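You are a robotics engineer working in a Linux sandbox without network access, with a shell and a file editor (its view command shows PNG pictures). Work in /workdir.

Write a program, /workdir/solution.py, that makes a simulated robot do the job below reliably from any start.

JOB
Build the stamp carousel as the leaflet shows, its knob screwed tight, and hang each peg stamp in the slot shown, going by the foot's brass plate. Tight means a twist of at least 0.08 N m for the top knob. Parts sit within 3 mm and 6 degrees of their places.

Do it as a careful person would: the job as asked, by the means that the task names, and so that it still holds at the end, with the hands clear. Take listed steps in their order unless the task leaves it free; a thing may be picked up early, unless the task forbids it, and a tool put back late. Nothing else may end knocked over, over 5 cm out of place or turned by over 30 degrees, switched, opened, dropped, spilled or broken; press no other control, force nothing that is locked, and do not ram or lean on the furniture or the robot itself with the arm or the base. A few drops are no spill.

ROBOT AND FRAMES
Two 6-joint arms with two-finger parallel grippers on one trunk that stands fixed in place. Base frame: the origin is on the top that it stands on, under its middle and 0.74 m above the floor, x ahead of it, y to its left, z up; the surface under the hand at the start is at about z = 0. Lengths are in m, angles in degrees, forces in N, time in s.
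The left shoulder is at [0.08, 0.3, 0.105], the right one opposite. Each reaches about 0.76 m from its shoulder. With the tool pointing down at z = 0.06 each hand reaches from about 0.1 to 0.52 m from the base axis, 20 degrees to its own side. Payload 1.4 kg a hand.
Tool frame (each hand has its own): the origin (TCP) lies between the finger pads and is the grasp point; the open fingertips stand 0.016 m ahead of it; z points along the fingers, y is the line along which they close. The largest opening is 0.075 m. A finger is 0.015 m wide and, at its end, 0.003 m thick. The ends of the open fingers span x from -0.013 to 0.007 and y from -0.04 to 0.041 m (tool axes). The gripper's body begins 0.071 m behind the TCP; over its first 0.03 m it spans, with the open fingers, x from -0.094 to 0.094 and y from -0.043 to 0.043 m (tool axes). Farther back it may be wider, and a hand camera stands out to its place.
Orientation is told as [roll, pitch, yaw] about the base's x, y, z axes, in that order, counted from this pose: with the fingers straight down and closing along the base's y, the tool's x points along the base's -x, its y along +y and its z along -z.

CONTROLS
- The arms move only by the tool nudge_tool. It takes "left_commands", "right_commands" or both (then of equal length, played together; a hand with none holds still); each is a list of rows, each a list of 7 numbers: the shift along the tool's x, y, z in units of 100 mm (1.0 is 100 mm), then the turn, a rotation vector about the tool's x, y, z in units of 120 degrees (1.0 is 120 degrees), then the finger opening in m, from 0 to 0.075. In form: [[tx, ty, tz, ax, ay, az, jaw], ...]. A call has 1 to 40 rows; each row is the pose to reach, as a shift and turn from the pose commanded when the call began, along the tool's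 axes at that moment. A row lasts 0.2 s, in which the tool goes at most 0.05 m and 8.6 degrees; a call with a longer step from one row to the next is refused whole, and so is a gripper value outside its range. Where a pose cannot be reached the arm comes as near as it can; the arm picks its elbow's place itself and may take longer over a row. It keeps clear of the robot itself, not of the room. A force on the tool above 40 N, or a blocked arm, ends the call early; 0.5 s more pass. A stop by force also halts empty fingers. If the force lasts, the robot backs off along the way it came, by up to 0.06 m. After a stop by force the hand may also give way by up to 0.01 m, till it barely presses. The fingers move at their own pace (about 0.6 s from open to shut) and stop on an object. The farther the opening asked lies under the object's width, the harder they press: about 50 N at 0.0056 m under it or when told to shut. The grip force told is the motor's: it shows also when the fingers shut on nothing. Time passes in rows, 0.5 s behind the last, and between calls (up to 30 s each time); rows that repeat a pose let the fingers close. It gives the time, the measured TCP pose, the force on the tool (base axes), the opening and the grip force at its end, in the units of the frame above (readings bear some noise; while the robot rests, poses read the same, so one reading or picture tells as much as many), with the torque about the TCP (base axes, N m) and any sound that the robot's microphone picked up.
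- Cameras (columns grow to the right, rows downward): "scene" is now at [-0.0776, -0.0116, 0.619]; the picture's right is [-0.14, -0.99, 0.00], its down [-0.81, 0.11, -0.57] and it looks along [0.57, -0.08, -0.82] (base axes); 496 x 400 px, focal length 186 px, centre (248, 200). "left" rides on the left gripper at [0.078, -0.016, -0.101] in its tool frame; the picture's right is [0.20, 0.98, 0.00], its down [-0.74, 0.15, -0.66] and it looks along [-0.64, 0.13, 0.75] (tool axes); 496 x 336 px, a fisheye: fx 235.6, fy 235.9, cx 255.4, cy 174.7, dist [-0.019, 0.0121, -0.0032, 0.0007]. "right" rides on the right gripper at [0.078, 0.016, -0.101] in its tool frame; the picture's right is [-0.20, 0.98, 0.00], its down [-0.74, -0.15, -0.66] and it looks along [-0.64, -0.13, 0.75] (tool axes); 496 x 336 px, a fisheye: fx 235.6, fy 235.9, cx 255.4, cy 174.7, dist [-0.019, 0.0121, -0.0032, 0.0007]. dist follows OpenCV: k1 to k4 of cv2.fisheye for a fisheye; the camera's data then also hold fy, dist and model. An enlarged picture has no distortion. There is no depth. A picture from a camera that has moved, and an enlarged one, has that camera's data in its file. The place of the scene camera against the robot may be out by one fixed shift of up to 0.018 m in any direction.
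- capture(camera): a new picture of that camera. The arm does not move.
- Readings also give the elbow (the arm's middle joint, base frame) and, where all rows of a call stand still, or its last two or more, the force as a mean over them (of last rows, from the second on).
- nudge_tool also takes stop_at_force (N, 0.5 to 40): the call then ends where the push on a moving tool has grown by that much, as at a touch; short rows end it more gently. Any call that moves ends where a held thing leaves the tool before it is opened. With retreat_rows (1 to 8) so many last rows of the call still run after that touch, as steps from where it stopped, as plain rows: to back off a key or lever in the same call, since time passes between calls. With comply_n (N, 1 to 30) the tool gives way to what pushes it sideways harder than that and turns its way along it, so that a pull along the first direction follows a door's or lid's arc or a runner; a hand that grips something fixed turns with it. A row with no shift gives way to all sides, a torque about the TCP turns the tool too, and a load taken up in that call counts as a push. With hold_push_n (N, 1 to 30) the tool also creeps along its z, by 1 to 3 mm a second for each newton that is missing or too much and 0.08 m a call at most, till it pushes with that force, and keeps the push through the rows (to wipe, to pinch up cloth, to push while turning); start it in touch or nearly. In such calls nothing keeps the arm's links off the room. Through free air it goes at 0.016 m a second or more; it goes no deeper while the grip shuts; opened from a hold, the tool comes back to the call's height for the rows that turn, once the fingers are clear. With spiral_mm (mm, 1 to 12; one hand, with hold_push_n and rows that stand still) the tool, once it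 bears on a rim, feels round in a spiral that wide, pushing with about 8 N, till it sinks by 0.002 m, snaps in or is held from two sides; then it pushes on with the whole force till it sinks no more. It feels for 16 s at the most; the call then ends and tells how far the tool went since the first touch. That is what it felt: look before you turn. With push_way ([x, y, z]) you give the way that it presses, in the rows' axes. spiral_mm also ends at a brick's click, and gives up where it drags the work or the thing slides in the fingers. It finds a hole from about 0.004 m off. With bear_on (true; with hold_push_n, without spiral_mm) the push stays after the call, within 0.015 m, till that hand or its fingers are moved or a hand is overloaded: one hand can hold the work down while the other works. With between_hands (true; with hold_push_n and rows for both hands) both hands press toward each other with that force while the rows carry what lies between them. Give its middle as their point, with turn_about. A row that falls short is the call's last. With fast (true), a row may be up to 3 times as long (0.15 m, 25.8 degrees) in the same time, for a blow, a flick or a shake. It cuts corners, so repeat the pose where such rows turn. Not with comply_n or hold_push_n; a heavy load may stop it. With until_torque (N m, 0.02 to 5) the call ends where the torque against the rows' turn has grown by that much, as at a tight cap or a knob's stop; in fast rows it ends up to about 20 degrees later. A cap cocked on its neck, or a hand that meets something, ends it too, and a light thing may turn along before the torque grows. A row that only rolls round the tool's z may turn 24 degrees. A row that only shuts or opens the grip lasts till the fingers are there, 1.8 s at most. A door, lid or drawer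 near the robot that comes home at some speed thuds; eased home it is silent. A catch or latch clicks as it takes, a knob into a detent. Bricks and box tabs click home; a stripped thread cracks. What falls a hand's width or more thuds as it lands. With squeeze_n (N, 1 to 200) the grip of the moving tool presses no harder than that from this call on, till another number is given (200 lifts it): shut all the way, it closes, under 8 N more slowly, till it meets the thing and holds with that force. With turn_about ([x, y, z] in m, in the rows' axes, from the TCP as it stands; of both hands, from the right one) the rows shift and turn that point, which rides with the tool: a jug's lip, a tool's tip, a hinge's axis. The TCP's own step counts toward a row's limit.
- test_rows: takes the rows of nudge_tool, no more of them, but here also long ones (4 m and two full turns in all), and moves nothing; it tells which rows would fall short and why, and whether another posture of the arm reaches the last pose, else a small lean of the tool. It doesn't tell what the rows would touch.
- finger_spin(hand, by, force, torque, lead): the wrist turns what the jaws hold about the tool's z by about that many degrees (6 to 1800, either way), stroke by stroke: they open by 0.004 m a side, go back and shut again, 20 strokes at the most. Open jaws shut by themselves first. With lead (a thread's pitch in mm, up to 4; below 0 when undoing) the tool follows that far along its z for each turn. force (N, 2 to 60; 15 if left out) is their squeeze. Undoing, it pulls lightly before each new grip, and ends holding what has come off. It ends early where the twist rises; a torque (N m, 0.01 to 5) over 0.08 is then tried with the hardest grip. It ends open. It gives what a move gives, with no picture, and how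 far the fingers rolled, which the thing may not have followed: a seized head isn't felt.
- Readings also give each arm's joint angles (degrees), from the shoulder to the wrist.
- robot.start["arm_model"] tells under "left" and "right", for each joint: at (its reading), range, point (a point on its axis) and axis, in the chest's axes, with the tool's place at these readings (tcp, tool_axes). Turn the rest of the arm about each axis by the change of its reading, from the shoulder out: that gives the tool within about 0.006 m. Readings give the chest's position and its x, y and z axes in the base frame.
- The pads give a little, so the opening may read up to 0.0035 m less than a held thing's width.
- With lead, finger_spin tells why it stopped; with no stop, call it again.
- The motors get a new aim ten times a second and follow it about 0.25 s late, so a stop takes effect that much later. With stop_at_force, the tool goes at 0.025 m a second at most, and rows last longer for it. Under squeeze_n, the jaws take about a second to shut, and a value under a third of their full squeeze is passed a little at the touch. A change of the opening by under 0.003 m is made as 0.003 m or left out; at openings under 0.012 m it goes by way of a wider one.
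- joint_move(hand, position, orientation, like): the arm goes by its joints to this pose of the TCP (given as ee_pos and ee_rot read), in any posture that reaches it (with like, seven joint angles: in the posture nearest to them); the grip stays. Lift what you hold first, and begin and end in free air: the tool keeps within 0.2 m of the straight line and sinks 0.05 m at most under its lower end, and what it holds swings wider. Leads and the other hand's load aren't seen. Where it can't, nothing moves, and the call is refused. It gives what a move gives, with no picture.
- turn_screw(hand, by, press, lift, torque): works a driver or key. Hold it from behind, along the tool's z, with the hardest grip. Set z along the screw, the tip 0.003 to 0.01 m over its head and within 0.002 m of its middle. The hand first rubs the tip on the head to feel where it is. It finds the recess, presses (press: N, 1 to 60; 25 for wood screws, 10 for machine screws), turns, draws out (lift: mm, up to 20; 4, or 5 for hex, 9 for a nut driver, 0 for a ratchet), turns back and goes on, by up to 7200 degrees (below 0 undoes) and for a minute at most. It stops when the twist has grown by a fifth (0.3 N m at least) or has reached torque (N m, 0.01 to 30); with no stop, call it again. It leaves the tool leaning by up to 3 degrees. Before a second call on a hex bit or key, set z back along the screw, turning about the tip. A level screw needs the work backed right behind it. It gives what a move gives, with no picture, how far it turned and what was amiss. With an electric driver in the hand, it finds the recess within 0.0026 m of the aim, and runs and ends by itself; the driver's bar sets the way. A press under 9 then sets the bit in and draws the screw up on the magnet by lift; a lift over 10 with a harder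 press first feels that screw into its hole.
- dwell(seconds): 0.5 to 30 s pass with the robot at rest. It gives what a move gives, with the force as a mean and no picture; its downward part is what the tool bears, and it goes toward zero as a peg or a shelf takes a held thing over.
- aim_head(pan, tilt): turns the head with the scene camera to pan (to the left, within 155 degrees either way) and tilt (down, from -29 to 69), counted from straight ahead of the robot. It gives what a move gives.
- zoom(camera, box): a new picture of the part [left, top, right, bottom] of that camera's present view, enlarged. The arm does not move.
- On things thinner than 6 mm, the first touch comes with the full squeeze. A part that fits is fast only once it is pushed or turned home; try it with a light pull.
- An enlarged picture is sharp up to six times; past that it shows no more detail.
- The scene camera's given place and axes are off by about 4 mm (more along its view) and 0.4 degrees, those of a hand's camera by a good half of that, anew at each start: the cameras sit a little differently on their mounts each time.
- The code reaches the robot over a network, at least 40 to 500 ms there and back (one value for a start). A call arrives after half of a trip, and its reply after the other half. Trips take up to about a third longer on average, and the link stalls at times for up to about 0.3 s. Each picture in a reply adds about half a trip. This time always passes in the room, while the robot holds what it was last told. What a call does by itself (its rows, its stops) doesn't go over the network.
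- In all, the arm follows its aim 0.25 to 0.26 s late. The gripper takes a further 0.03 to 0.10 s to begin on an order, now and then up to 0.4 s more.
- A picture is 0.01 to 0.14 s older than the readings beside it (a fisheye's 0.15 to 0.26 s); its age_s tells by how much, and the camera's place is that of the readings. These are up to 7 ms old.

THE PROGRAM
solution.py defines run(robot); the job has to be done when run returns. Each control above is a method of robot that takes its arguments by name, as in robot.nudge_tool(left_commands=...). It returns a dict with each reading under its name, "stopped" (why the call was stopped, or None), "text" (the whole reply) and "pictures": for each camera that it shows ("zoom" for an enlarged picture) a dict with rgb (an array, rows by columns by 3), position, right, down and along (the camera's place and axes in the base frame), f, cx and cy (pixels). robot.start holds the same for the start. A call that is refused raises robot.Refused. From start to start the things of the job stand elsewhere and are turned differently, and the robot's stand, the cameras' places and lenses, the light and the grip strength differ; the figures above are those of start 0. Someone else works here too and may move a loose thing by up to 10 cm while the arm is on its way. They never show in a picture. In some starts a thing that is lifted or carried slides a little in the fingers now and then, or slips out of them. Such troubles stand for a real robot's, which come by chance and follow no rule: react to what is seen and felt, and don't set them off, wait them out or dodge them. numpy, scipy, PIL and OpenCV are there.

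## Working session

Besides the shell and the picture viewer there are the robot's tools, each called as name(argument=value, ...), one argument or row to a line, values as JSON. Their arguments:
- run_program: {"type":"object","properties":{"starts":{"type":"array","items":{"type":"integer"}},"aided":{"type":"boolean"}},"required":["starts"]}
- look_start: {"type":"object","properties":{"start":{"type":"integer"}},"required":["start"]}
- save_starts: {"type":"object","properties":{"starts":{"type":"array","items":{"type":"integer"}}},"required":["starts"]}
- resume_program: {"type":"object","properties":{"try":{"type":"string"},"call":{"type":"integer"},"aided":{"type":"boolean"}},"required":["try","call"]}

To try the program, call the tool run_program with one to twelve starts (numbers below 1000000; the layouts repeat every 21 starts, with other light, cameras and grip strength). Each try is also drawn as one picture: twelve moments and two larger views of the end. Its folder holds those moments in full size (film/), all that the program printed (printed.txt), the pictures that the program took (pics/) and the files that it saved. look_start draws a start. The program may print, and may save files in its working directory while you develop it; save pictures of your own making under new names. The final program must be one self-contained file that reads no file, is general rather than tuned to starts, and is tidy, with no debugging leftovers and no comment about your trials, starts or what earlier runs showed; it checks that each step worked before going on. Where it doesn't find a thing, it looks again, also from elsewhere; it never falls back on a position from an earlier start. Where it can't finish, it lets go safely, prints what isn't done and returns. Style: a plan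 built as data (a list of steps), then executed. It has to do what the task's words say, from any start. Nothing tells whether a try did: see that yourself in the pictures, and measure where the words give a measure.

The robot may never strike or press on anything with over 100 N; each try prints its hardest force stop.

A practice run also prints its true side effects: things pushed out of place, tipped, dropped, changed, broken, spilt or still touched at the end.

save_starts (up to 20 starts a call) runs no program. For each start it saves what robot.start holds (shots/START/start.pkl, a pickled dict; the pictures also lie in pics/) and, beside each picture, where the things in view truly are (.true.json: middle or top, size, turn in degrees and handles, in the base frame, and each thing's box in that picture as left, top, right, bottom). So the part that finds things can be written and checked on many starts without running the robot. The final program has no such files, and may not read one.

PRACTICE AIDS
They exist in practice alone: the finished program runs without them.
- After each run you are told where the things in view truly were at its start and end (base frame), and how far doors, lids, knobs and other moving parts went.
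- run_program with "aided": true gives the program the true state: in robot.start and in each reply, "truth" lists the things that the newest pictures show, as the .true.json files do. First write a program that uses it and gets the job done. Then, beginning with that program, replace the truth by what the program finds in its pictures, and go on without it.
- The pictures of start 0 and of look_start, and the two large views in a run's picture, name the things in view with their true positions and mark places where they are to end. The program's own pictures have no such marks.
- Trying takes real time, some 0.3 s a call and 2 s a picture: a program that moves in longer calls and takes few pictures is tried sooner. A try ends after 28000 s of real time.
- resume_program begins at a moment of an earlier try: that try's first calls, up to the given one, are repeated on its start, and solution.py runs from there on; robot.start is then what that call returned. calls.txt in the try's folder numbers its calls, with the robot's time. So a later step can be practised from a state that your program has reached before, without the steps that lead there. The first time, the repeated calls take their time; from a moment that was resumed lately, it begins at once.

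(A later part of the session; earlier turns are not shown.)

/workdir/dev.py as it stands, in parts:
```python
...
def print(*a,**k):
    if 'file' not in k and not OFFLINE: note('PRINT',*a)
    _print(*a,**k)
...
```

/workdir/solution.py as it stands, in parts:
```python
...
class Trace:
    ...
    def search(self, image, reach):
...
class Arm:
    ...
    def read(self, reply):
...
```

```bash
cd /workdir && cat src/b_shapes.py src/h_find.py
```

```text
# ---------------------------------------------------------------- shapes of the parts (given in mm)

class Piece:
    """One simple solid of a part: convex ('hull'), a flat cut-out ('plate') or a flat patch ('mark').

    A piece `facing` down shows only from below. Above its `crown` it is a glossy dome, whose outline is hard to see.
    Its true outline strays from the given one by its `roughness`.
    """

    def __init__(self, kind, material, points, thickness=0.0, facing=1, crown=np.inf, roughness=0.16):
        self.kind, self.material, self.facing, self.crown, self.roughness = kind, material, facing, crown * MM, roughness * MM
        self.points = np.array(points, float) * MM
        self.thickness = thickness * MM
        low, high = self.points.min(0), self.points.max(0)
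        self.centre = (low + high) / 2
        self.radius = norm(high - low) / 2
        self.half_height = (high[2] - low[2]) / 2


def circle(radius, z, count=48):
    a = np.arange(count) * 2 * np.pi / count
    return np.c_[radius * np.cos(a), radius * np.sin(a), np.full(count, z)]


def square(side, z):
    return np.array([[x * side / 2, y * side / 2, z] for x, y in ((1, 1), (-1, 1), (-1, -1), (1, -1))])


def turned(material, profile, count=48, **traits):
    return Piece('hull', material, np.vstack([circle(r, z, count) for r, z in profile]), **traits)


def slotted_disc(radius, slots, first, width, inner, mouth, z):
    points = []
    half, edge = width / 2, width / 2 + mouth
    rim = np.sqrt(radius ** 2 - edge ** 2)
    slot = np.array([[rim, -edge, z], [rim - mouth, -half, z], [inner, -half, z],
                     [inner, half, z], [rim - mouth, half, z], [rim, edge, z]])
    side = np.arcsin(edge / radius)
    for k in range(slots):
        a = first + k * 2 * np.pi / slots
        points += list(slot @ rot_z(a).T)
        for b in np.linspace(a + side, a + 2 * np.pi / slots - side, 72 // slots)[1:-1]:
            points.append(radius * level(b) + z * UP)
    return points


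def foot_shape(d):
    return [turned('foot', [(d['R'], d['z0']), (d['R'], d['h'] - d['c']), (d['R'] - d['c2'], d['h'])], 96),
            Piece('mark', 'brass', [[d[x], side * d['w'], d['h']] for x, side in (('x1', 1), ('x0', 1), ('x0', -1), ('x1', -1))]),
            Piece('hull', 'steel', np.vstack([square(d['s'], d['h']), square(d['s'], d['z1']), square(d['s2'], d['z2'])])),
            turned('steel', [(d['r'], d['z2']), (d['r'], d['z3'] - 1), (d['r'] - 1, d['z3'])], 24)]


def ring_shape(material, d):
    return [turned(material, [(d['r'] - d['c'], 0), (d['r'], d['c']), (d['r'], d['h'] - d['c']), (d['r'] - d['c'], d['h'])]),
            Piece('mark', 'hole', circle(d['b'], d['h'])), Piece('mark', 'hole', circle(d['b'], 0), facing=-1)]


def wheel_shape(slots, first, d):
    return [Piece('plate', 'wood', slotted_disc(d['R'], slots, first, d['w'], d['i'], d['m'], d['t']), d['t']),
            turned('hub', [(d['r'], d['t']), (d['r'], d['h'] - 0.5), (d['r'] - 0.5, d['h'])]),
            Piece('mark', 'hole', square(d['s'], d['h'])), Piece('mark', 'hole', square(d['s'], 0), facing=-1)]


def stamp_shape(colour, d):
    return [turned('wood', [(d['R'], d['z0']), (d['R'], d['z1']), (d['R'] * 0.6, d['z2'])]),
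            turned('wood', [(d['n'], d['z2']), (d['n'], d['z3'])], 24),
            turned(colour, [(d['r'] - 0.7, d['z3']), (d['r'], d['z3'] + 0.9), (d['r'], d['z4']),
                            (0.83 * d['r'], d['z5'] - 1.8), (0.45 * d['r'], d['z5'])], crown=d['z4'] + 2),
            turned('rubber', [(d['R'] - 0.9, 0), (d['R'] - 0.9, d['z0'])], facing=-1)]


def knob_shape(d):
    return [turned('black', [(d['b'], 0), (d['b'], d['z0'])]),
            turned('black', [(d['b'], d['z0']), (d['r'], d['z1']), (d['r'], d['z2']), (d['t'], d['h'])], roughness=0.45),
            Piece('mark', 'hole', circle(d['hole'], 0, 24), facing=-1)]


# The parts' radii, widths and heights, as the shapes above use them.
DIM = dict(
    foot=dict(R=56, h=12, z0=1.5, c=2.0, c2=3.0, x0=29.8, x1=46.2, w=19.3, s=8, z1=131.7, s2=5, z2=135.2, r=2.86, z3=146),
    collar=dict(r=13, h=8, c=0.6, b=6.7), sleeve=dict(r=10.3, h=36, c=0.5, b=6.65),
    lwheel=dict(R=83, w=9.6, i=61.4, m=3.4, t=4, r=11.8, h=18, s=8.6),
    swheel=dict(R=54.5, w=9.6, i=32.9, m=3.4, t=4, r=11.8, h=18, s=8.6),
    lstamp=dict(R=13.88, z0=2.1, z1=13.6, z2=15.5, n=4, z3=33.2, r=9.93, z4=46.5, z5=52.2),
    sstamp=dict(R=10, z0=1.8, z1=9.3, z2=11.2, n=4, z3=27.55, r=8.47, z4=40.6, z5=46.4),
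    knob=dict(b=8.7, z0=6.1, r=12.9, z1=8, z2=20.8, t=10, h=24, hole=3.8))
LARGE = ('red', 'orange', 'yellow', 'green', 'teal', 'blue', 'purple', 'pink')
SMALL = ('white', 'black', 'grey', 'brown')
PART_NAMES = ('foot', 'lwheel', 'swheel', *LARGE, 'brown', 'black', 'grey', 'white',
              'collar1', 'collar2', 'sleeve1', 'sleeve2', 'knob')
# Number of slots, angle of the first from the square's side, and the radius at which a stamp hangs.
SLOTS = dict(lwheel=(8, np.pi / 8, 66 * MM), swheel=(4, 0.0, 37.6 * MM))


def kind_of(name):
    return 'lstamp' if name in LARGE else 'sstamp' if name in SMALL else name.rstrip('12')


def shape_of(name):
    kind = kind_of(name)
    if kind in SLOTS:
        return wheel_shape(*SLOTS[kind][:2], DIM[kind])
    if kind in ('collar', 'sleeve'):
        return ring_shape('brass' if kind == 'collar' else 'black', DIM[kind])
    if kind in ('lstamp', 'sstamp'):
        return stamp_shape(name, DIM[kind])
    return foot_shape(DIM[kind]) if kind == 'foot' else knob_shape(DIM[kind])


def box(x, y, z):
    return Piece('hull', 'robot', [[a, b, c] for a in x for b in y for c in z])


# A finger in the tool's frame: (z, x of its back edge, thickness), and its silhouette in the hand's own camera.
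FINGER_SECTIONS = ((16, -7, 2.8), (-12, -31, 7.6), (-36, -55, 17.5), (-54, -94, 27), (-70, -94, 28))
FINGER_RIM = ((5.9, 22.9, -49.6), (5.9, 14.6, -29.6), (5.9, 7.3, -11.6), (5.9, 5.9, -3.6), (5.9, 4.1, 6.4), (5.9, 2.7, 14.4),
              (3.6, 1.5, 18.2), (-2.4, 0, 15.7), (-9.8, 0.7, 13.4), (-16, 0.7, 6.4), (-24.7, 0.7, -5.6), (-33.9, 0.7, -19.6))


def finger_shape(side):
    rings = [[[x, side * y, z] for x in (back, 7) for y in (0, thick)] for z, back, thick in FINGER_SECTIONS]
    return [Piece('hull', 'robot', a + b) for a, b in zip(rings, rings[1:])]


def rim_shape(side):
    return [Piece('rim', 'finger', np.array(FINGER_RIM) * [1, side, 1])]


def palm_shape(side):
    """The gripper's body, its motor and its camera."""
    return [box((-94, 7), (-43, 43), (-92, -62)), box((-96, -14), (-30, 30), (-200, -92)),
            box((-14, 74), (min(0, -16 * side) - 5, max(0, -16 * side) + 5), (-128, -112)),
            box((72, 104), (-18 * side - 15, -18 * side + 15), (-128, -96))]
# ---------------------------------------------------------------- finding parts

WORK_AREA, CLUTTER_HEIGHT = ((0.07, 0.55), (-0.41, 0.41)), 0.105


def probes(part):
    """Points within the part's main pieces, by material, the most telling material first."""
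    groups = {}
    for piece in part.shape:
        if piece.kind != 'mark' and piece.material not in ('steel', 'rubber') and piece.radius > 0.012:
            reach = np.abs(piece.points[:, :2]).max()
            rings = ((0.35, 0), (0.6, 0), (0.92, 0)) if reach > 0.03 else ((0.8, -0.7), (0.8, 0.7))
            groups[piece.material] = np.vstack([circle(out * reach, piece.centre[2] + up * piece.half_height, 10)
                                                for out, up in rings])
    if part.kind.endswith('stamp'):
        size = DIM[part.kind]
        groups['wood'] = np.vstack([groups['wood'], np.linspace(size['z2'] + 3, size['z3'] - 3, 10)[:, None] * MM * UP])
    return sorted(groups.items(), key=lambda item: (item[0] in ('white', 'grey'), item[0] == ('hub' if part.keyed else 'wood')))


def on_its_side(part):
    """The pose in which a part lies on the table over the origin, pointing along x."""
    points = np.vstack([piece.points for piece in part.shape]) - part.middle * UP
    R = max((rot_y(angle) for angle in np.arange(88, 100) * DEG), key=lambda R: (points @ R[2]).min())
    return Pose(-(points @ R[2]).min() * UP, R) @ Pose(-part.middle * UP)


def on_its_head(part):
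    return Pose(2 * part.middle * UP, rot_x(np.pi))


def toppled(part):
    """The poses in which a part can come to rest over the origin after a fall. A wheel leans, with its rim on the ground."""
    if part.keyed:
        return [Pose(part.radius * np.sin(tilt) * UP, rot(tilt * level(angle)))
                for tilt in vec(10, 22, 34) * DEG for angle in np.arange(0, 360, 30) * DEG]
    sides = [Pose(R=rot_z(angle)) @ on_its_side(part) for angle in np.arange(0, 360, 20) * DEG]
    return sides + [on_its_head(part)] * (part.name == 'knob')


class Finder:
    """Looks in one picture for parts whose place is not known."""

    def __init__(self, world, sighting, area):
        self.world, self.sighting, self.maps = world, sighting, {}
        self.area = table_grid(area, 3 * MM).reshape(-1, 3)
        self.search_on(None)

    def search_on(self, support):
        """Turns the search to the table (None) or to a part's disc, and notes which pixels are explained by what is known."""
        world, view = self.world, self.sighting.view
        self.camera, self.grid = world.camera(self.sighting.camera, view, world.belief.x)[0], self.area
        if support:
            (middle, radius, half), place = cylinders_of(support)[0], world.pose(support).p
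            self.grid = self.area[np.linalg.norm((self.area - place)[:, :2], axis=1) < radius] + (place[2] + middle + half) * UP
        bodies = {name: body[:2] for name, body in world.bodies(self.sighting.camera, world.belief.x).items()}
        self.taken = np.zeros((view.height, view.width), np.uint8)
        for outline in sorted(outlines(view, self.camera, bodies), key=lambda o: self.camera(o.pose(o.piece.centre))[2]):
            self.taken[outline.mask(view, 1) > 0] = not support or outline.piece is not support.shape[0]

    def suits(self, material, points):
        """How well the colours at each set of points suit the material, leaving out those that are hidden."""
        if material not in self.maps:
            white = 'white' if self.world.parts['grey'].known else 'lit'
            faces = dict(wood=['wood', 'rubber'], white=[white]).get(material, [material])
            self.maps[material] = np.max([likeness(self.sighting.image, face) for face in faces], 0).astype(np.float32)
        X = self.camera.inverse()(points)
        uv = self.sighting.view.project(X)
        clear = (sample(self.taken, uv) == 0) & self.sighting.view.shows(uv) & (X[..., 2] > 0)
        return (sample(self.maps[material], uv) * clear).sum(-1) / np.maximum(clear.sum(-1), 0.5 * clear.shape[-1])

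    def candidates(self, part, rests, count):
        """The poses at which the picture's colours suit the part best."""
        groups, found = probes(part), []
        for rest in rests:
            places, score = self.grid, 1.0
            for material, points in groups:
                score = score * self.suits(material, places[:, None] + rest(points))
                places, score = places[score > 0.08], score[score > 0.08]
            material, points = groups[0]
            middle = rest(points).mean(0)
            around = circle(np.linalg.norm(rest(points) - middle, axis=1).max() + 0.02, 0, 12)
            score = score * (1 - self.suits(material, places[:, None] + middle + around))
            found += [(score[i], rest.shifted(places[i])) for i in np.argsort(-score)[:300]]
        best, middle, alike = [], groups[0][1].mean(0), 0.97 if part.keyed else 0.8
        for score, pose in sorted(found, key=lambda item: -item[0]):
            apart = (norm(pose(middle) - other(middle)) > 0.02 or pose.axis @ other.axis < alike for other in best)
            if len(best) < count and all(apart):
                best.append(pose)
        return best

    def turned_right(self, part, pose):
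        """The foot with its plate, or a wheel with its slots, where the picture has them."""
        angles = np.arange(0, 360, 2) * DEG
        if part.name == 'foot':
            material, sign = 'brass', 1
            points = np.array([[x, y, DIM['foot']['h']] for x in (33, 43) for y in (-15, -8, 0, 8, 15)]) * MM
        else:
            slots, first, radius = SLOTS[part.name]
            material, sign = 'wood', -1
            points = np.array([(radius + more) * level(first + k * 2 * np.pi / slots) + 2 * MM * UP
                               for k in range(slots) for more in (0, 0.005, 0.01)])
        shifts = [vec(x, y, 0) * MM for x in (-4, -2, 0, 2, 4) for y in (-4, -2, 0, 2, 4)]
        turned_points = np.array([points @ rot_z(a).T for a in angles])
        score = sign * self.suits(material, pose(np.array(shifts)[:, None, None] + turned_points))
        return pose @ Pose(R=rot_z(angles[cv2.blur(score.max(0)[None].astype(np.float32), (3, 1)).argmax()]))

    def tried(self, part, pose, expected=False):
        """How well the part suits the picture near this pose, and its best pose. Where it is `expected`, any edges will do."""
        world = self.world
        world.lay(part, self.turned_right(part, pose) if part.keyed else pose, 3, 4 if part.keyed else 10)
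        tally, pose = world.fit_alone(self.sighting, part)
        world.forget(part)
        colour = min(self.suits(material, pose(points)) for material, points in probes(part))
        plenty = max(12, 7 * MM * self.sighting.view.f[0] / norm(pose.p - self.camera.p))
        return (tally.share if expected else tally.likeness) * min(1, tally.count / plenty) * min(1, colour / 0.35), pose

    def clutter(self):
        """The faces (normal, offset) of a block round each large wooden thing that is no part of the job."""
        places = table_grid(((0.07, 0.62), (-0.52, 0.52)), 2 * MM)
        wood = (self.suits('wood', places[:, :, None]) > 0.3).astype(np.uint8)
        wood = cv2.morphologyEx(cv2.morphologyEx(wood, cv2.MORPH_OPEN, np.ones((3, 3))), cv2.MORPH_CLOSE, np.ones((5, 5)))
        count, labels = cv2.connectedComponents(wood)
        patches = [places[labels == k] for k in range(1, count)]
        return [ConvexHull(np.vstack([patch, patch + CLUTTER_HEIGHT * UP])).equations
                for patch in patches if len(patch) * (2 * MM) ** 2 > 0.01]

    def guesses(self, part):
        """Scores and poses for a part. One that got lost may lie toppled, or on a disc, or at the seat it was bound for."""
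        world = self.world
        discs = [disc for disc in world.parts.values() if part.strayed and disc.keyed and disc.known and not disc.held]
        ways = [([Pose()], 2 if part.keyed else 5, 0.02), (toppled(part), 10, -0.06 * part.keyed)]
        for support in [None] + discs:
            self.search_on(support)
            for rests, count, bias in ways[:1 + part.strayed]:
                for score, pose in (self.tried(part, pose) for pose in self.candidates(part, rests, count)):
                    if not (support and Space(world).gaps(pose, skin_points(part)).min() < -3 * MM):
                        yield score + bias - 0.05 * bool(support), pose
        seat = world.bound_for.get(part)
        if seat and seat.parent.known:
            self.taken[:] = 0
            for place in seat.landings(part):
                yield self.tried(part, world.pose(seat.parent) @ place, expected=True)

    def ranking(self, part, earlier=()):
        """The guesses worth a second look, the best first. Given those of an `earlier` picture, it adds to their scores."""
        self.taken[:] = 0
        again = [(score + more, pose) for score, pose in earlier for more, pose in [self.tried(part, pose)]]
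        return sorted((guess for guess in again or self.guesses(part) if guess[0] > 0.4), key=lambda guess: -guess[0])

    def find(self, parts, least):
        """Places those parts in the world whose score is high enough. Returns doubtful places of those that got lost."""
        leads = []
        for part in sorted(parts, key=lambda part: part.name not in LARGE):
            guesses, places = self.ranking(part), []
            if guesses and guesses[0][0] > least:
                self.world.lay(part, guesses[0][1], 100, 20)
                self.world.measure(self.sighting, [part.name], aligned=True)
            elif part.last_place is not None:
                for place in (pose(part.middle * UP) for _, pose in guesses):
                    places += [place] * all(norm(place - other) > 0.03 for other in places)
                leads += [(part, place) for place in places[:3]]
        return leads
```

```bash
cd /workdir && python3 - <<'EOF'
import ast,re,collections
s=open('solution.py').read(); t=ast.parse(s)
words=collections.Counter(re.findall(r'[A-Za-z_]\w*',s))
defs=[]
for n in ast.walk(t):
    if isinstance(n,(ast.FunctionDef,ast.ClassDef)): defs.append(n.name)
    if isinstance(n,ast.Name) and isinstance(n.ctx,ast.Store): defs.append(n.id)
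    if isinstance(n,ast.Attribute) and isinstance(n.ctx,ast.Store): defs.append(n.attr)
    if isinstance(n,ast.alias): defs.append(n.asname or n.name)
print('used once:',[d for d in set(defs) if words[d]<2])
print('suspicious:',[l.strip()[:120] for l in s.split('\n') if re.search(r'\b(truth|debug|TODO|start \d|trial|runs?/|sleep)\b',l)])
print('prints:',[l.strip()[:100] for l in s.split('\n') if 'print(' in l])
EOF
head -16 solution.py; wc -l solution.py; diff -r src src_049 && echo same; cp solution.py solution_049_clean.py
```

```text
used once: ['__call__', 'run', '__matmul__']
suspicious: []
prints: ["print(f'{name}: {trouble}')", "print('Not done: ' + ', '.join(undone) if undone else 'The carousel is built.')"]
"""Builds the stamp carousel as its leaflet shows.

The parts are found, and followed in the fingers, by fitting their outlines to pictures. The same fits correct the
cameras' places and the arms' readings, so that all moves are made in true poses. The plan (`make_plan`, at the end)
is a list of steps. Each job in it is confirmed by sight; after a mishap the robot looks round and tries it again.
"""
from contextlib import contextmanager
from itertools import chain, product

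import cv2
import numpy as np
from scipy.spatial import ConvexHull
from scipy.spatial.distance import cdist
from scipy.spatial.transform import Rotation

MM = 1e-3
2794 solution.py
same
```

run_program(
  starts=[128,129,130,131,132,133,134,135,136,137,138,139],
)

```text
start 128: the program ran to its end; ended at 1125 s after 606 calls; force stops 0; side effects: none; picture: runs/050_start128/film.png
truly, at the start (base frame, m): carousel foot middle [0.349, 0.012, 0.073], turned -84.0 degrees; brass collar middle [0.488, 0.283, 0.004], turned 179.0 degrees; spindle sleeve middle [0.485, 0.1, 0.018], turned 168.0 degrees; large slotted wheel middle [0.405, -0.22, 0.009], turned -91.0 degrees; spindle sleeve middle [0.441, 0.042, 0.018], turned -170.0 degrees; small slotted wheel middle [0.144, -0.004, 0.009], turned -114.0 degrees; brass collar middle [0.407, 0.212, 0.004], turned 171.0 degrees; large red peg stamp middle [0.223, 0.12, 0.027], turned -170.0 degrees; large orange peg stamp middle [0.378, 0.269, 0.027], turned 166.0 degrees; large yellow peg stamp middle [0.261, 0.288, 0.027], turned 149.0 degrees; large green peg stamp middle [0.329, 0.134, 0.027], turned -163.0 degrees; large teal peg stamp middle [0.278, 0.166, 0.027], turned -177.0 degrees; large blue peg stamp middle [0.319, 0.225, 0.027], turned 157.0 degrees; large purple peg stamp middle [0.159, 0.129, 0.027], turned -149.0 degrees; large pink peg stamp middle [0.319, 0.304, 0.027], turned 176.0 degrees; small white peg stamp middle [0.271, -0.231, 0.024], turned 159.0 degrees
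truly, at the end (base frame, m): carousel foot middle [0.349, 0.012, 0.073], turned -84.0 degrees; brass collar middle [0.349, 0.012, 0.132], turned 64.0 degrees; spindle sleeve middle [0.349, 0.011, 0.092], turned 133.0 degrees; large slotted wheel middle [0.349, 0.012, 0.065], turned -84.0 degrees; small slotted wheel middle [0.349, 0.012, 0.119], turned -174.0 degrees; large red peg stamp middle [0.292, -0.02, 0.053], turned 149.0 degrees; large orange peg stamp middle [0.331, -0.051, 0.053], turned 68.0 degrees; large yellow peg stamp middle [0.381, -0.045, 0.053], turned 25.0 degrees; large green peg stamp middle [0.412, -0.007, 0.053], turned -139.0 degrees; large blue peg stamp middle [0.368, 0.074, 0.053], turned 82.0 degrees; large purple peg stamp middle [0.317, 0.069, 0.053], turned -171.0 degrees; large pink peg stamp middle [0.286, 0.031, 0.053], turned 68.0 degrees; small white peg stamp middle [0.312, 0.008, 0.109], turned -69.0 degrees; small black peg stamp middle [0.352, -0.025, 0.109], turned 17.0 degrees; small grey peg stamp middle [0.386, 0.016, 0.109], turned -75.0 degrees; small brown peg stamp middle [0.345, 0.049, 0.109], turned 164.0 degrees
the small white stamp: white has slipped out of the fingers
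The carousel is built.

start 129: the program ran to its end; ended at 975 s after 567 calls; force stops 0; side effects: none; picture: runs/050_start129/film.png
truly, at the start (base frame, m): carousel foot middle [0.34, 0.037, 0.073], turned -91.0 degrees; brass collar middle [0.497, 0.301, 0.004], turned 155.0 degrees; spindle sleeve middle [0.415, 0.201, 0.018], turned -160.0 degrees; large slotted wheel middle [0.419, -0.228, 0.009], turned -90.0 degrees; spindle sleeve middle [0.498, 0.11, 0.018], turned 154.0 degrees; small slotted wheel middle [0.171, 0.001, 0.009], turned -73.0 degrees; brass collar middle [0.467, 0.173, 0.004], turned -169.0 degrees; large red peg stamp middle [0.167, 0.112, 0.027], turned -165.0 degrees; large orange peg stamp middle [0.265, 0.173, 0.027], turned 179.0 degrees; large yellow peg stamp middle [0.223, 0.298, 0.027], turned 163.0 degrees; large green peg stamp middle [0.445, 0.014, 0.027], turned 171.0 degrees; large teal peg stamp middle [0.218, 0.132, 0.027], turned 168.0 degrees; large blue peg stamp middle [0.364, 0.224, 0.027], turned 164.0 degrees; large purple peg stamp middle [0.356, 0.133, 0.027], turned 176.0 degrees; large pink peg stamp middle [0.427, 0.278, 0.027], turned -177.0 degrees; small white peg stamp middle [0.25, -0.161, 0.024], turned -174.0 degrees
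truly, at the end (base frame, m): carousel foot middle [0.34, 0.037, 0.073], turned -91.0 degrees; brass collar middle [0.34, 0.038, 0.132], turned 73.0 degrees; spindle sleeve middle [0.341, 0.037, 0.092], turned 167.0 degrees; large slotted wheel middle [0.34, 0.037, 0.065], turned -90.0 degrees; small slotted wheel middle [0.34, 0.038, 0.119], turned -91.0 degrees; large red peg stamp middle [0.28, 0.012, 0.053], turned 138.0 degrees; large orange peg stamp middle [0.316, -0.023, 0.053], turned 176.0 degrees; large yellow peg stamp middle [0.365, -0.023, 0.053], turned 66.0 degrees; large green peg stamp middle [0.401, 0.013, 0.053], turned 120.0 degrees; large teal peg stamp middle [0.401, 0.062, 0.053], turned -159.0 degrees; large blue peg stamp middle [0.365, 0.097, 0.053], turned 72.0 degrees; large purple peg stamp middle [0.316, 0.098, 0.053], turned -140.0 degrees; large pink peg stamp middle [0.28, 0.063, 0.053], turned 159.0 degrees; small white peg stamp middle [0.303, 0.038, 0.109], turned -115.0 degrees; small black peg stamp middle [0.339, 0.0, 0.109], turned -69.0 degrees; small grey peg stamp middle [0.377, 0.036, 0.109], turned -102.0 degrees
The carousel is built.

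start 130: the program ran to its end; ended at 1039 s after 546 calls; force stops 0; side effects: none; picture: runs/050_start130/film.png
truly, at the start (base frame, m): carousel foot middle [0.325, 0.025, 0.073], turned -86.0 degrees; brass collar middle [0.478, 0.172, 0.004], turned 171.0 degrees; spindle sleeve middle [0.371, 0.136, 0.018], turned -178.0 degrees; large slotted wheel middle [0.42, -0.197, 0.009], turned -90.0 degrees; spindle sleeve middle [0.499, -0.027, 0.018], turned -145.0 degrees; small slotted wheel middle [0.162, -0.057, 0.009], turned -119.0 degrees; brass collar middle [0.444, 0.233, 0.004], turned 150.0 degrees; large red peg stamp middle [0.212, 0.076, 0.027], turned 154.0 degrees; large orange peg stamp middle [0.208, 0.14, 0.027], turned 165.0 degrees; large yellow peg stamp middle [0.207, 0.255, 0.027], turned -155.0 degrees; large green peg stamp middle [0.462, 0.049, 0.027], turned 146.0 degrees; large teal peg stamp middle [0.264, 0.149, 0.027], turned -176.0 degrees; large blue peg stamp middle [0.356, 0.192, 0.027], turned 179.0 degrees; large purple peg stamp middle [0.284, 0.214, 0.027], turned 147.0 degrees; large pink peg stamp middle [0.335, 0.29, 0.027], turned 161.0 degrees; small white peg stamp middle [0.249, -0.161, 0.024], turned -156.0 degrees
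truly, at the end (base frame, m): carousel foot middle [0.325, 0.025, 0.073], turned -86.0 degrees; large slotted wheel middle [0.325, 0.025, 0.065], turned -86.0 degrees; small slotted wheel middle [0.325, 0.025, 0.119], turned -86.0 degrees; brass collar middle [0.325, 0.025, 0.132], turned 127.0 degrees; large red peg stamp middle [0.267, -0.005, 0.053], turned 109.0 degrees; large orange peg stamp middle [0.305, -0.037, 0.053], turned 167.0 degrees; large yellow peg stamp middle [0.355, -0.033, 0.053], turned 131.0 degrees; large green peg stamp middle [0.387, 0.005, 0.053], turned 168.0 degrees; large teal peg stamp middle [0.384, 0.054, 0.053], turned -150.0 degrees; large blue peg stamp middle [0.346, 0.087, 0.053], turned 102.0 degrees; large purple peg stamp middle [0.295, 0.083, 0.053], turned 103.0 degrees; large pink peg stamp middle [0.263, 0.045, 0.053], turned 72.0 degrees; small white peg stamp middle [0.288, 0.022, 0.109], turned 178.0 degrees; small black peg stamp middle [0.328, -0.012, 0.109], turned -107.0 degrees; small grey peg stamp middle [0.362, 0.029, 0.109], turned -164.0 degrees; small brown peg stamp middle [0.322, 0.063, 0.109], turned -60.0 degrees
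The carousel is built.

start 131: the program ran to its end; ended at 1108 s after 549 calls; force stops 0; side effects: none; picture: runs/050_start131/film.png
truly, at the start (base frame, m): carousel foot middle [0.326, 0.022, 0.073], turned -84.0 degrees; brass collar middle [0.461, 0.22, 0.004], turned -179.0 degrees; spindle sleeve middle [0.427, 0.17, 0.018], turned 175.0 degrees; large slotted wheel middle [0.425, -0.188, 0.009], turned -95.0 degrees; spindle sleeve middle [0.492, 0.007, 0.018], turned 157.0 degrees; small slotted wheel middle [0.167, -0.051, 0.009], turned -99.0 degrees; brass collar middle [0.391, 0.243, 0.004], turned -146.0 degrees; large red peg stamp middle [0.204, 0.071, 0.027], turned 145.0 degrees; large orange peg stamp middle [0.259, 0.191, 0.027], turned -153.0 degrees; large yellow peg stamp middle [0.171, 0.176, 0.027], turned -177.0 degrees; large green peg stamp middle [0.344, 0.125, 0.027], turned -174.0 degrees; large teal peg stamp middle [0.249, 0.14, 0.027], turned -176.0 degrees; large blue peg stamp middle [0.338, 0.232, 0.027], turned 160.0 degrees; large purple peg stamp middle [0.341, 0.179, 0.027], turned -161.0 degrees; large pink peg stamp middle [0.229, 0.298, 0.027], turned 155.0 degrees; small white peg stamp middle [0.218, -0.151, 0.024], turned -172.0 degrees
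truly, at the end (base frame, m): carousel foot middle [0.326, 0.021, 0.073], turned -84.0 degrees; brass collar middle [0.326, 0.022, 0.132], turned 158.0 degrees; large slotted wheel middle [0.326, 0.021, 0.065], turned -84.0 degrees; small slotted wheel middle [0.326, 0.022, 0.119], turned -84.0 degrees; large red peg stamp middle [0.269, -0.01, 0.053], turned 104.0 degrees; large orange peg stamp middle [0.309, -0.041, 0.053], turned 150.0 degrees; large yellow peg stamp middle [0.358, -0.036, 0.053], turned 142.0 degrees; large green peg stamp middle [0.389, 0.003, 0.053], turned -81.0 degrees; large teal peg stamp middle [0.384, 0.053, 0.053], turned -137.0 degrees; large blue peg stamp middle [0.344, 0.084, 0.053], turned 74.0 degrees; large purple peg stamp middle [0.296, 0.079, 0.053], turned 157.0 degrees; large pink peg stamp middle [0.264, 0.041, 0.053], turned 69.0 degrees; small white peg stamp middle [0.289, 0.018, 0.109], turned -176.0 degrees; small black peg stamp middle [0.33, -0.015, 0.109], turned -119.0 degrees; small grey peg stamp middle [0.363, 0.026, 0.109], turned -127.0 degrees; small brown peg stamp middle [0.322, 0.059, 0.109], turned 163.0 degrees
The carousel is built.

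start 132: the program ran to its end; ended at 1137 s after 558 calls; force stops 0; side effects: none; picture: runs/050_start132/film.png
truly, at the start (base frame, m): carousel foot middle [0.32, 0.022, 0.073], turned -101.0 degrees; brass collar middle [0.462, 0.242, 0.004], turned -169.0 degrees; spindle sleeve middle [0.436, 0.138, 0.018], turned 166.0 degrees; large slotted wheel middle [0.414, -0.198, 0.009], turned -87.0 degrees; spindle sleeve middle [0.497, 0.005, 0.018], turned 162.0 degrees; small slotted wheel middle [0.156, 0.004, 0.009], turned -77.0 degrees; brass collar middle [0.397, 0.262, 0.004], turned 173.0 degrees; large red peg stamp middle [0.253, 0.18, 0.027], turned -150.0 degrees; large orange peg stamp middle [0.389, 0.215, 0.027], turned -175.0 degrees; large yellow peg stamp middle [0.199, 0.257, 0.027], turned -151.0 degrees; large green peg stamp middle [0.346, 0.122, 0.027], turned 167.0 degrees; large teal peg stamp middle [0.196, 0.11, 0.027], turned -171.0 degrees; large blue peg stamp middle [0.332, 0.189, 0.027], turned -143.0 degrees; large purple peg stamp middle [0.145, 0.135, 0.027], turned 164.0 degrees; large pink peg stamp middle [0.286, 0.28, 0.027], turned -163.0 degrees; small white peg stamp middle [0.168, -0.197, 0.024], turned 163.0 degrees
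truly, at the end (base frame, m): carousel foot middle [0.32, 0.022, 0.073], turned -101.0 degrees; brass collar middle [0.32, 0.022, 0.132], turned 140.0 degrees; large slotted wheel middle [0.32, 0.022, 0.065], turned -10.0 degrees; small slotted wheel middle [0.32, 0.021, 0.119], turned -101.0 degrees; large red peg stamp middle [0.256, 0.007, 0.053], turned -113.0 degrees; large orange peg stamp middle [0.285, -0.034, 0.053], turned 93.0 degrees; large yellow peg stamp middle [0.334, -0.042, 0.053], turned 120.0 degrees; large green peg stamp middle [0.375, -0.014, 0.053], turned -115.0 degrees; large teal peg stamp middle [0.384, 0.036, 0.053], turned -139.0 degrees; large blue peg stamp middle [0.355, 0.077, 0.053], turned -96.0 degrees; large purple peg stamp middle [0.306, 0.085, 0.053], turned 128.0 degrees; large pink peg stamp middle [0.265, 0.057, 0.053], turned 165.0 degrees; small white peg stamp middle [0.283, 0.028, 0.109], turned -128.0 degrees; small black peg stamp middle [0.313, -0.015, 0.109], turned -60.0 degrees; small grey peg stamp middle [0.357, 0.014, 0.109], turned -154.0 degrees; small brown peg stamp middle [0.327, 0.058, 0.109], turned 149.0 degrees
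the large wheel: lwheel not found in its place
The carousel is built.

start 133: the program ran to its end; ended at 928 s after 552 calls; force stops 0; side effects: none; picture: runs/050_start133/film.png
truly, at the start (base frame, m): carousel foot middle [0.297, 0.026, 0.073], turned -76.0 degrees; brass collar middle [0.486, 0.19, 0.004], turned 165.0 degrees; spindle sleeve middle [0.416, 0.141, 0.018], turned 174.0 degrees; large slotted wheel middle [0.417, -0.175, 0.009], turned -96.0 degrees; spindle sleeve middle [0.506, 0.049, 0.018], turned -159.0 degrees; small slotted wheel middle [0.231, -0.129, 0.009], turned -83.0 degrees; brass collar middle [0.435, 0.227, 0.004], turned -150.0 degrees; large red peg stamp middle [0.176, 0.141, 0.027], turned 146.0 degrees; large orange peg stamp middle [0.25, 0.179, 0.027], turned 156.0 degrees; large yellow peg stamp middle [0.156, 0.199, 0.027], turned 175.0 degrees; large green peg stamp middle [0.339, 0.132, 0.027], turned -177.0 degrees; large teal peg stamp middle [0.403, 0.048, 0.027], turned 177.0 degrees; large blue peg stamp middle [0.317, 0.224, 0.027], turned -163.0 degrees; large purple peg stamp middle [0.23, 0.259, 0.027], turned 164.0 degrees; large pink peg stamp middle [0.317, 0.28, 0.027], turned -176.0 degrees; small white peg stamp middle [0.171, -0.22, 0.024], turned 154.0 degrees
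truly, at the end (base frame, m): carousel foot middle [0.297, 0.026, 0.073], turned -76.0 degrees; brass collar middle [0.296, 0.026, 0.132], turned 149.0 degrees; large slotted wheel middle [0.297, 0.026, 0.065], turned -76.0 degrees; small slotted wheel middle [0.296, 0.026, 0.119], turned -76.0 degrees; large red peg stamp middle [0.245, -0.014, 0.053], turned 112.0 degrees; large orange peg stamp middle [0.288, -0.039, 0.053], turned 107.0 degrees; large yellow peg stamp middle [0.336, -0.026, 0.053], turned 152.0 degrees; large green peg stamp middle [0.361, 0.016, 0.053], turned -115.0 degrees; large blue peg stamp middle [0.305, 0.09, 0.053], turned 110.0 degrees; large purple peg stamp middle [0.257, 0.077, 0.053], turned 102.0 degrees; large pink peg stamp middle [0.232, 0.035, 0.053], turned 166.0 degrees; small white peg stamp middle [0.26, 0.017, 0.109], turned 178.0 degrees; small black peg stamp middle [0.305, -0.01, 0.109], turned -57.0 degrees; small grey peg stamp middle [0.332, 0.035, 0.109], turned -111.0 degrees; small brown peg stamp middle [0.287, 0.062, 0.109], turned -59.0 degrees; top knob middle [0.297, 0.026, 0.148], turned -118.0 degrees
The carousel is built.

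start 134: the program ran to its end; ended at 924 s after 494 calls; force stops 0; side effects: none; picture: runs/050_start134/film.png
truly, at the start (base frame, m): carousel foot middle [0.353, 0.012, 0.073], turned -90.0 degrees; brass collar middle [0.496, 0.29, 0.004], turned -152.0 degrees; spindle sleeve middle [0.374, 0.12, 0.018], turned -159.0 degrees; large slotted wheel middle [0.423, -0.201, 0.009], turned -98.0 degrees; spindle sleeve middle [0.371, 0.169, 0.018], turned -178.0 degrees; small slotted wheel middle [0.193, -0.058, 0.009], turned -77.0 degrees; brass collar middle [0.476, 0.181, 0.004], turned 160.0 degrees; large red peg stamp middle [0.211, 0.194, 0.027], turned 176.0 degrees; large orange peg stamp middle [0.356, 0.249, 0.027], turned 169.0 degrees; large yellow peg stamp middle [0.15, 0.164, 0.027], turned 150.0 degrees; large green peg stamp middle [0.22, 0.082, 0.027], turned 143.0 degrees; large teal peg stamp middle [0.274, 0.187, 0.027], turned 155.0 degrees; large blue peg stamp middle [0.208, 0.142, 0.027], turned -179.0 degrees; large purple peg stamp middle [0.253, 0.282, 0.027], turned -142.0 degrees; large pink peg stamp middle [0.409, 0.213, 0.027], turned -161.0 degrees; small white peg stamp middle [0.267, -0.176, 0.024], turned 177.0 degrees
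truly, at the end (base frame, m): carousel foot middle [0.353, 0.011, 0.073], turned -90.0 degrees; brass collar middle [0.352, 0.012, 0.132], turned 79.0 degrees; large slotted wheel middle [0.353, 0.011, 0.065], turned -90.0 degrees; spindle sleeve middle [0.353, 0.012, 0.092], turned 121.0 degrees; small slotted wheel middle [0.353, 0.012, 0.119], turned -92.0 degrees; large red peg stamp middle [0.293, -0.013, 0.053], turned -162.0 degrees; large orange peg stamp middle [0.329, -0.049, 0.053], turned 76.0 degrees; large yellow peg stamp middle [0.378, -0.049, 0.053], turned -177.0 degrees; large green peg stamp middle [0.414, -0.013, 0.053], turned 81.0 degrees; large teal peg stamp middle [0.414, 0.036, 0.053], turned 177.0 degrees; large purple peg stamp middle [0.328, 0.071, 0.053], turned 151.0 degrees; large pink peg stamp middle [0.293, 0.037, 0.053], turned -173.0 degrees; small white peg stamp middle [0.315, 0.012, 0.109], turned 155.0 degrees; small black peg stamp middle [0.351, -0.026, 0.109], turned -143.0 degrees; small grey peg stamp middle [0.39, 0.011, 0.109], turned -171.0 degrees; small brown peg stamp middle [0.353, 0.049, 0.109], turned -163.0 degrees
the upper sleeve: sleeve2 not found in its place
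the knob: the knob does not sink onto the stud
the knob: there is no way to set knob aside
the knob: there is no way to set knob aside
the knob: there is no way to set knob aside
the knob: there is no way to set knob aside
the knob: there is no way to set knob aside
the knob: there is no way to set knob aside
the knob: there is no way to set knob aside
the knob: there is no way to set knob aside
the knob: there is no way to set knob aside
the knob: there is no way to set knob aside
the knob: there is no way to set knob aside
clearing the hands: there is no way to set knob aside
clearing the hands: there is no way to set knob aside
clearing the hands: there is no way to set knob aside
clearing the hands: there is no way to set knob aside
clearing the hands: there is no way to set knob aside
clearing the hands: there is no way to set knob aside
clearing the hands: there is no way to set knob aside
clearing the hands: there is no way to set knob aside
clearing the hands: there is no way to set knob aside
clearing the hands: there is no way to set knob aside
clearing the hands: there is no way to set knob aside
clearing the hands: there is no way to set knob aside
Not done: the knob

start 135: the program ran to its end; ended at 958 s after 566 calls; force stops 0; side effects: none; picture: runs/050_start135/film.png
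truly, at the start (base frame, m): carousel foot middle [0.356, 0.018, 0.073], turned -83.0 degrees; brass collar middle [0.43, 0.275, 0.004], turned 162.0 degrees; spindle sleeve middle [0.487, 0.062, 0.018], turned -152.0 degrees; large slotted wheel middle [0.41, -0.208, 0.009], turned -87.0 degrees; spindle sleeve middle [0.424, 0.167, 0.018], turned -180.0 degrees; small slotted wheel middle [0.162, -0.046, 0.009], turned -95.0 degrees; brass collar middle [0.48, 0.174, 0.004], turned -178.0 degrees; large red peg stamp middle [0.212, 0.082, 0.027], turned -160.0 degrees; large orange peg stamp middle [0.372, 0.237, 0.027], turned 169.0 degrees; large yellow peg stamp middle [0.183, 0.301, 0.027], turned 166.0 degrees; large green peg stamp middle [0.373, 0.123, 0.027], turned -170.0 degrees; large teal peg stamp middle [0.26, 0.082, 0.027], turned -174.0 degrees; large blue peg stamp middle [0.233, 0.145, 0.027], turned -168.0 degrees; large purple peg stamp middle [0.29, 0.138, 0.027], turned 172.0 degrees; large pink peg stamp middle [0.263, 0.194, 0.027], turned 172.0 degrees; small white peg stamp middle [0.272, -0.158, 0.024], turned -165.0 degrees
truly, at the end (base frame, m): carousel foot middle [0.356, 0.018, 0.073], turned -83.0 degrees; brass collar middle [0.356, 0.018, 0.132], turned 124.0 degrees; large slotted wheel middle [0.355, 0.018, 0.065], turned -82.0 degrees; spindle sleeve middle [0.356, 0.018, 0.092], turned 158.0 degrees; small slotted wheel middle [0.356, 0.018, 0.119], turned -83.0 degrees; large red peg stamp middle [0.299, -0.015, 0.053], turned 160.0 degrees; large orange peg stamp middle [0.339, -0.045, 0.053], turned 95.0 degrees; large yellow peg stamp middle [0.389, -0.038, 0.053], turned 86.0 degrees; large green peg stamp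 middle [0.419, 0.002, 0.053], turned -82.0 degrees; large blue peg stamp middle [0.371, 0.082, 0.053], turned 138.0 degrees; large purple peg stamp middle [0.323, 0.075, 0.053], turned 142.0 degrees; large pink peg stamp middle [0.292, 0.036, 0.053], turned -172.0 degrees; small white peg stamp middle [0.319, 0.013, 0.109], turned 172.0 degrees; small black peg stamp middle [0.36, -0.02, 0.109], turned -89.0 degrees; small grey peg stamp middle [0.393, 0.022, 0.109], turned 162.0 degrees; small brown peg stamp middle [0.351, 0.055, 0.109], turned 151.0 degrees
The carousel is built.

start 136: the program ran to its end; ended at 1232 s after 733 calls; force stops 0; side effects: none; picture: runs/050_start136/film.png
truly, at the start (base frame, m): carousel foot middle [0.316, 0.014, 0.073], turned -82.0 degrees; brass collar middle [0.471, 0.193, 0.004], turned -172.0 degrees; spindle sleeve middle [0.394, 0.187, 0.018], turned -172.0 degrees; large slotted wheel middle [0.418, -0.178, 0.009], turned -86.0 degrees; spindle sleeve middle [0.346, 0.189, 0.018], turned -179.0 degrees; small slotted wheel middle [0.169, -0.058, 0.009], turned -108.0 degrees; brass collar middle [0.423, 0.237, 0.004], turned -153.0 degrees; large red peg stamp middle [0.154, 0.118, 0.027], turned 177.0 degrees; large orange peg stamp middle [0.336, 0.234, 0.027], turned -174.0 degrees; large yellow peg stamp middle [0.173, 0.215, 0.027], turned -163.0 degrees; large green peg stamp middle [0.358, 0.13, 0.027], turned 149.0 degrees; large teal peg stamp middle [0.252, 0.115, 0.027], turned -156.0 degrees; large blue peg stamp middle [0.198, 0.057, 0.027], turned -172.0 degrees; large purple peg stamp middle [0.227, 0.251, 0.027], turned 162.0 degrees; large pink peg stamp middle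 [0.237, 0.171, 0.027], turned -145.0 degrees; small white peg stamp middle [0.266, -0.216, 0.024], turned 168.0 degrees
truly, at the end (base frame, m): carousel foot middle [0.316, 0.014, 0.073], turned -82.0 degrees; brass collar middle [0.316, 0.014, 0.132], turned -147.0 degrees; large slotted wheel middle [0.316, 0.014, 0.065], turned -83.0 degrees; small slotted wheel middle [0.316, 0.014, 0.119], turned -82.0 degrees; large red peg stamp middle [0.26, -0.019, 0.053], turned 128.0 degrees; large orange peg stamp middle [0.3, -0.049, 0.053], turned 121.0 degrees; large yellow peg stamp middle [0.349, -0.043, 0.053], turned 150.0 degrees; large green peg stamp middle [0.38, -0.003, 0.053], turned -135.0 degrees; large teal peg stamp middle [0.373, 0.046, 0.053], turned -105.0 degrees; large blue peg stamp middle [0.334, 0.077, 0.053], turned 143.0 degrees; large purple peg stamp middle [0.284, 0.071, 0.053], turned 92.0 degrees; large pink peg stamp middle [0.253, 0.03, 0.053], turned -130.0 degrees; small white peg stamp middle [0.279, 0.008, 0.109], turned 167.0 degrees; small black peg stamp middle [0.321, -0.023, 0.109], turned -107.0 degrees; small grey peg stamp middle [0.354, 0.019, 0.109], turned -100.0 degrees; small brown peg stamp middle [0.311, 0.051, 0.109], turned -91.0 degrees
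the lower collar: collar1 has slipped out of the fingers
the lower collar: collar1 has slipped out of the fingers
the lower collar: collar1 was hard to reach
the large green stamp: green has slipped out of the fingers
the small wheel: swheel has slipped out of the fingers
the small grey stamp: grey has slipped out of the fingers
The carousel is built.

start 137: the program ran to its end; ended at 994 s after 574 calls; force stops 0; side effects: none; picture: runs/050_start137/film.png
truly, at the start (base frame, m): carousel foot middle [0.324, 0.019, 0.073], turned -85.0 degrees; brass collar middle [0.486, 0.295, 0.004], turned -159.0 degrees; spindle sleeve middle [0.395, 0.214, 0.018], turned 167.0 degrees; large slotted wheel middle [0.415, -0.18, 0.009], turned -91.0 degrees; spindle sleeve middle [0.445, 0.147, 0.018], turned 175.0 degrees; small slotted wheel middle [0.179, -0.018, 0.009], turned -89.0 degrees; brass collar middle [0.468, 0.217, 0.004], turned 171.0 degrees; large red peg stamp middle [0.185, 0.128, 0.027], turned 177.0 degrees; large orange peg stamp middle [0.264, 0.179, 0.027], turned -173.0 degrees; large yellow peg stamp middle [0.198, 0.245, 0.027], turned -154.0 degrees; large green peg stamp middle [0.343, 0.138, 0.027], turned -176.0 degrees; large teal peg stamp middle [0.268, 0.133, 0.027], turned -170.0 degrees; large blue peg stamp middle [0.317, 0.206, 0.027], turned -171.0 degrees; large purple peg stamp middle [0.135, 0.199, 0.027], turned 163.0 degrees; large pink peg stamp middle [0.39, 0.282, 0.027], turned 176.0 degrees; small white peg stamp middle [0.296, -0.174, 0.024], turned 149.0 degrees
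truly, at the end (base frame, m): carousel foot middle [0.324, 0.018, 0.073], turned -85.0 degrees; brass collar middle [0.323, 0.018, 0.132], turned 36.0 degrees; large slotted wheel middle [0.324, 0.018, 0.065], turned -84.0 degrees; small slotted wheel middle [0.324, 0.018, 0.119], turned -84.0 degrees; large red peg stamp middle [0.267, -0.014, 0.053], turned -162.0 degrees; large orange peg stamp middle [0.306, -0.045, 0.053], turned 130.0 degrees; large yellow peg stamp middle [0.356, -0.039, 0.053], turned 145.0 degrees; large green peg stamp middle [0.387, 0.0, 0.053], turned -152.0 degrees; large teal peg stamp middle [0.381, 0.05, 0.053], turned -131.0 degrees; large blue peg stamp middle [0.343, 0.081, 0.053], turned 103.0 degrees; large purple peg stamp middle [0.293, 0.076, 0.053], turned 131.0 degrees; large pink peg stamp middle [0.262, 0.037, 0.053], turned 149.0 degrees; small white peg stamp middle [0.287, 0.014, 0.109], turned 125.0 degrees; small black peg stamp middle [0.327, -0.019, 0.109], turned -89.0 degrees; small grey peg stamp middle [0.361, 0.022, 0.109], turned 49.0 degrees; small brown peg stamp middle [0.32, 0.055, 0.109], turned -63.0 degrees
the large red stamp: red not found in its place
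The carousel is built.

start 138: the program ran to its end; ended at 1021 s after 584 calls; force stops 0; side effects: none; picture: runs/050_start138/film.png
truly, at the start (base frame, m): carousel foot middle [0.31, 0.017, 0.073], turned -104.0 degrees; brass collar middle [0.466, 0.282, 0.004], turned 157.0 degrees; spindle sleeve middle [0.43, 0.189, 0.018], turned 156.0 degrees; large slotted wheel middle [0.424, -0.181, 0.009], turned -87.0 degrees; spindle sleeve middle [0.42, 0.088, 0.018], turned 177.0 degrees; small slotted wheel middle [0.214, -0.132, 0.009], turned -98.0 degrees; brass collar middle [0.383, 0.238, 0.004], turned 177.0 degrees; large red peg stamp middle [0.184, 0.113, 0.027], turned 159.0 degrees; large orange peg stamp middle [0.274, 0.181, 0.027], turned 164.0 degrees; large yellow peg stamp middle [0.158, 0.264, 0.027], turned -145.0 degrees; large green peg stamp middle [0.338, 0.126, 0.027], turned -168.0 degrees; large teal peg stamp middle [0.173, 0.047, 0.027], turned 176.0 degrees; large blue peg stamp middle [0.352, 0.189, 0.027], turned 177.0 degrees; large purple peg stamp middle [0.212, 0.192, 0.027], turned 169.0 degrees; large pink peg stamp middle [0.297, 0.294, 0.027], turned -162.0 degrees; small white peg stamp middle [0.267, -0.233, 0.024], turned -173.0 degrees
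truly, at the end (base frame, m): carousel foot middle [0.31, 0.017, 0.073], turned -104.0 degrees; brass collar middle [0.31, 0.017, 0.132], turned 103.0 degrees; large slotted wheel middle [0.311, 0.017, 0.065], turned -13.0 degrees; small slotted wheel middle [0.31, 0.017, 0.119], turned -104.0 degrees; large red peg stamp middle [0.246, 0.006, 0.053], turned -131.0 degrees; large orange peg stamp middle [0.273, -0.036, 0.053], turned 89.0 degrees; large yellow peg stamp middle [0.322, -0.047, 0.053], turned 144.0 degrees; large green peg stamp middle [0.363, -0.021, 0.053], turned -113.0 degrees; large teal peg stamp middle [0.375, 0.028, 0.053], turned -144.0 degrees; large blue peg stamp middle [0.348, 0.071, 0.053], turned 93.0 degrees; large purple peg stamp middle [0.299, 0.082, 0.053], turned 99.0 degrees; large pink peg stamp middle [0.257, 0.054, 0.053], turned -74.0 degrees; small white peg stamp middle [0.274, 0.026, 0.109], turned -177.0 degrees; small black peg stamp middle [0.301, -0.019, 0.109], turned -95.0 degrees; small grey peg stamp middle [0.346, 0.007, 0.109], turned -169.0 degrees; small brown peg stamp middle [0.318, 0.053, 0.109], turned -130.0 degrees
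the large pink stamp: pink has slipped out of the fingers
The carousel is built.

start 139: the program ran to its end; ended at 1215 s after 669 calls; force stops 0; side effects: none; picture: runs/050_start139/film.png
truly, at the start (base frame, m): carousel foot middle [0.365, 0.01, 0.073], turned -91.0 degrees; brass collar middle [0.408, 0.302, 0.004], turned 145.0 degrees; spindle sleeve middle [0.357, 0.135, 0.018], turned 151.0 degrees; large slotted wheel middle [0.421, -0.191, 0.009], turned -88.0 degrees; spindle sleeve middle [0.477, 0.119, 0.018], turned -168.0 degrees; small slotted wheel middle [0.162, -0.062, 0.009], turned -64.0 degrees; brass collar middle [0.481, 0.2, 0.004], turned 153.0 degrees; large red peg stamp middle [0.151, 0.072, 0.027], turned 149.0 degrees; large orange peg stamp middle [0.41, 0.212, 0.027], turned -157.0 degrees; large yellow peg stamp middle [0.142, 0.234, 0.027], turned 153.0 degrees; large green peg stamp middle [0.267, 0.047, 0.027], turned -177.0 degrees; large teal peg stamp middle [0.271, 0.137, 0.027], turned -145.0 degrees; large blue peg stamp middle [0.207, 0.133, 0.027], turned -167.0 degrees; large purple peg stamp middle [0.273, 0.208, 0.027], turned 151.0 degrees; large pink peg stamp middle [0.317, 0.295, 0.027], turned -167.0 degrees; small white peg stamp middle [0.18, -0.226, 0.024], turned -165.0 degrees
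truly, at the end (base frame, m): carousel foot middle [0.365, 0.01, 0.073], turned -92.0 degrees; brass collar middle [0.365, 0.01, 0.132], turned -40.0 degrees; large slotted wheel middle [0.365, 0.01, 0.065], turned -92.0 degrees; spindle sleeve middle [0.365, 0.01, 0.092], turned 154.0 degrees; small slotted wheel middle [0.365, 0.01, 0.119], turned -92.0 degrees; large red peg stamp middle [0.304, -0.014, 0.053], turned 90.0 degrees; large orange peg stamp middle [0.338, -0.05, 0.053], turned 138.0 degrees; large yellow peg stamp middle [0.388, -0.051, 0.053], turned 124.0 degrees; large green peg stamp middle [0.424, -0.017, 0.053], turned -171.0 degrees; large teal peg stamp middle [0.426, 0.032, 0.053], turned -112.0 degrees; large blue peg stamp middle [0.392, 0.069, 0.053], turned 139.0 degrees; large purple peg stamp middle [0.342, 0.071, 0.053], turned 112.0 degrees; large pink peg stamp middle [0.305, 0.037, 0.053], turned 88.0 degrees; small white peg stamp middle [0.327, 0.011, 0.109], turned -157.0 degrees; small black peg stamp middle [0.363, -0.028, 0.109], turned -130.0 degrees; small grey peg stamp middle [0.402, 0.009, 0.109], turned 84.0 degrees
the small grey stamp: grey has slipped out of the fingers
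the small grey stamp: grey was hard to reach
the upper collar: collar1 does not go onto the spindle
the knob: knob has slipped out of the fingers
The carousel is built.
```

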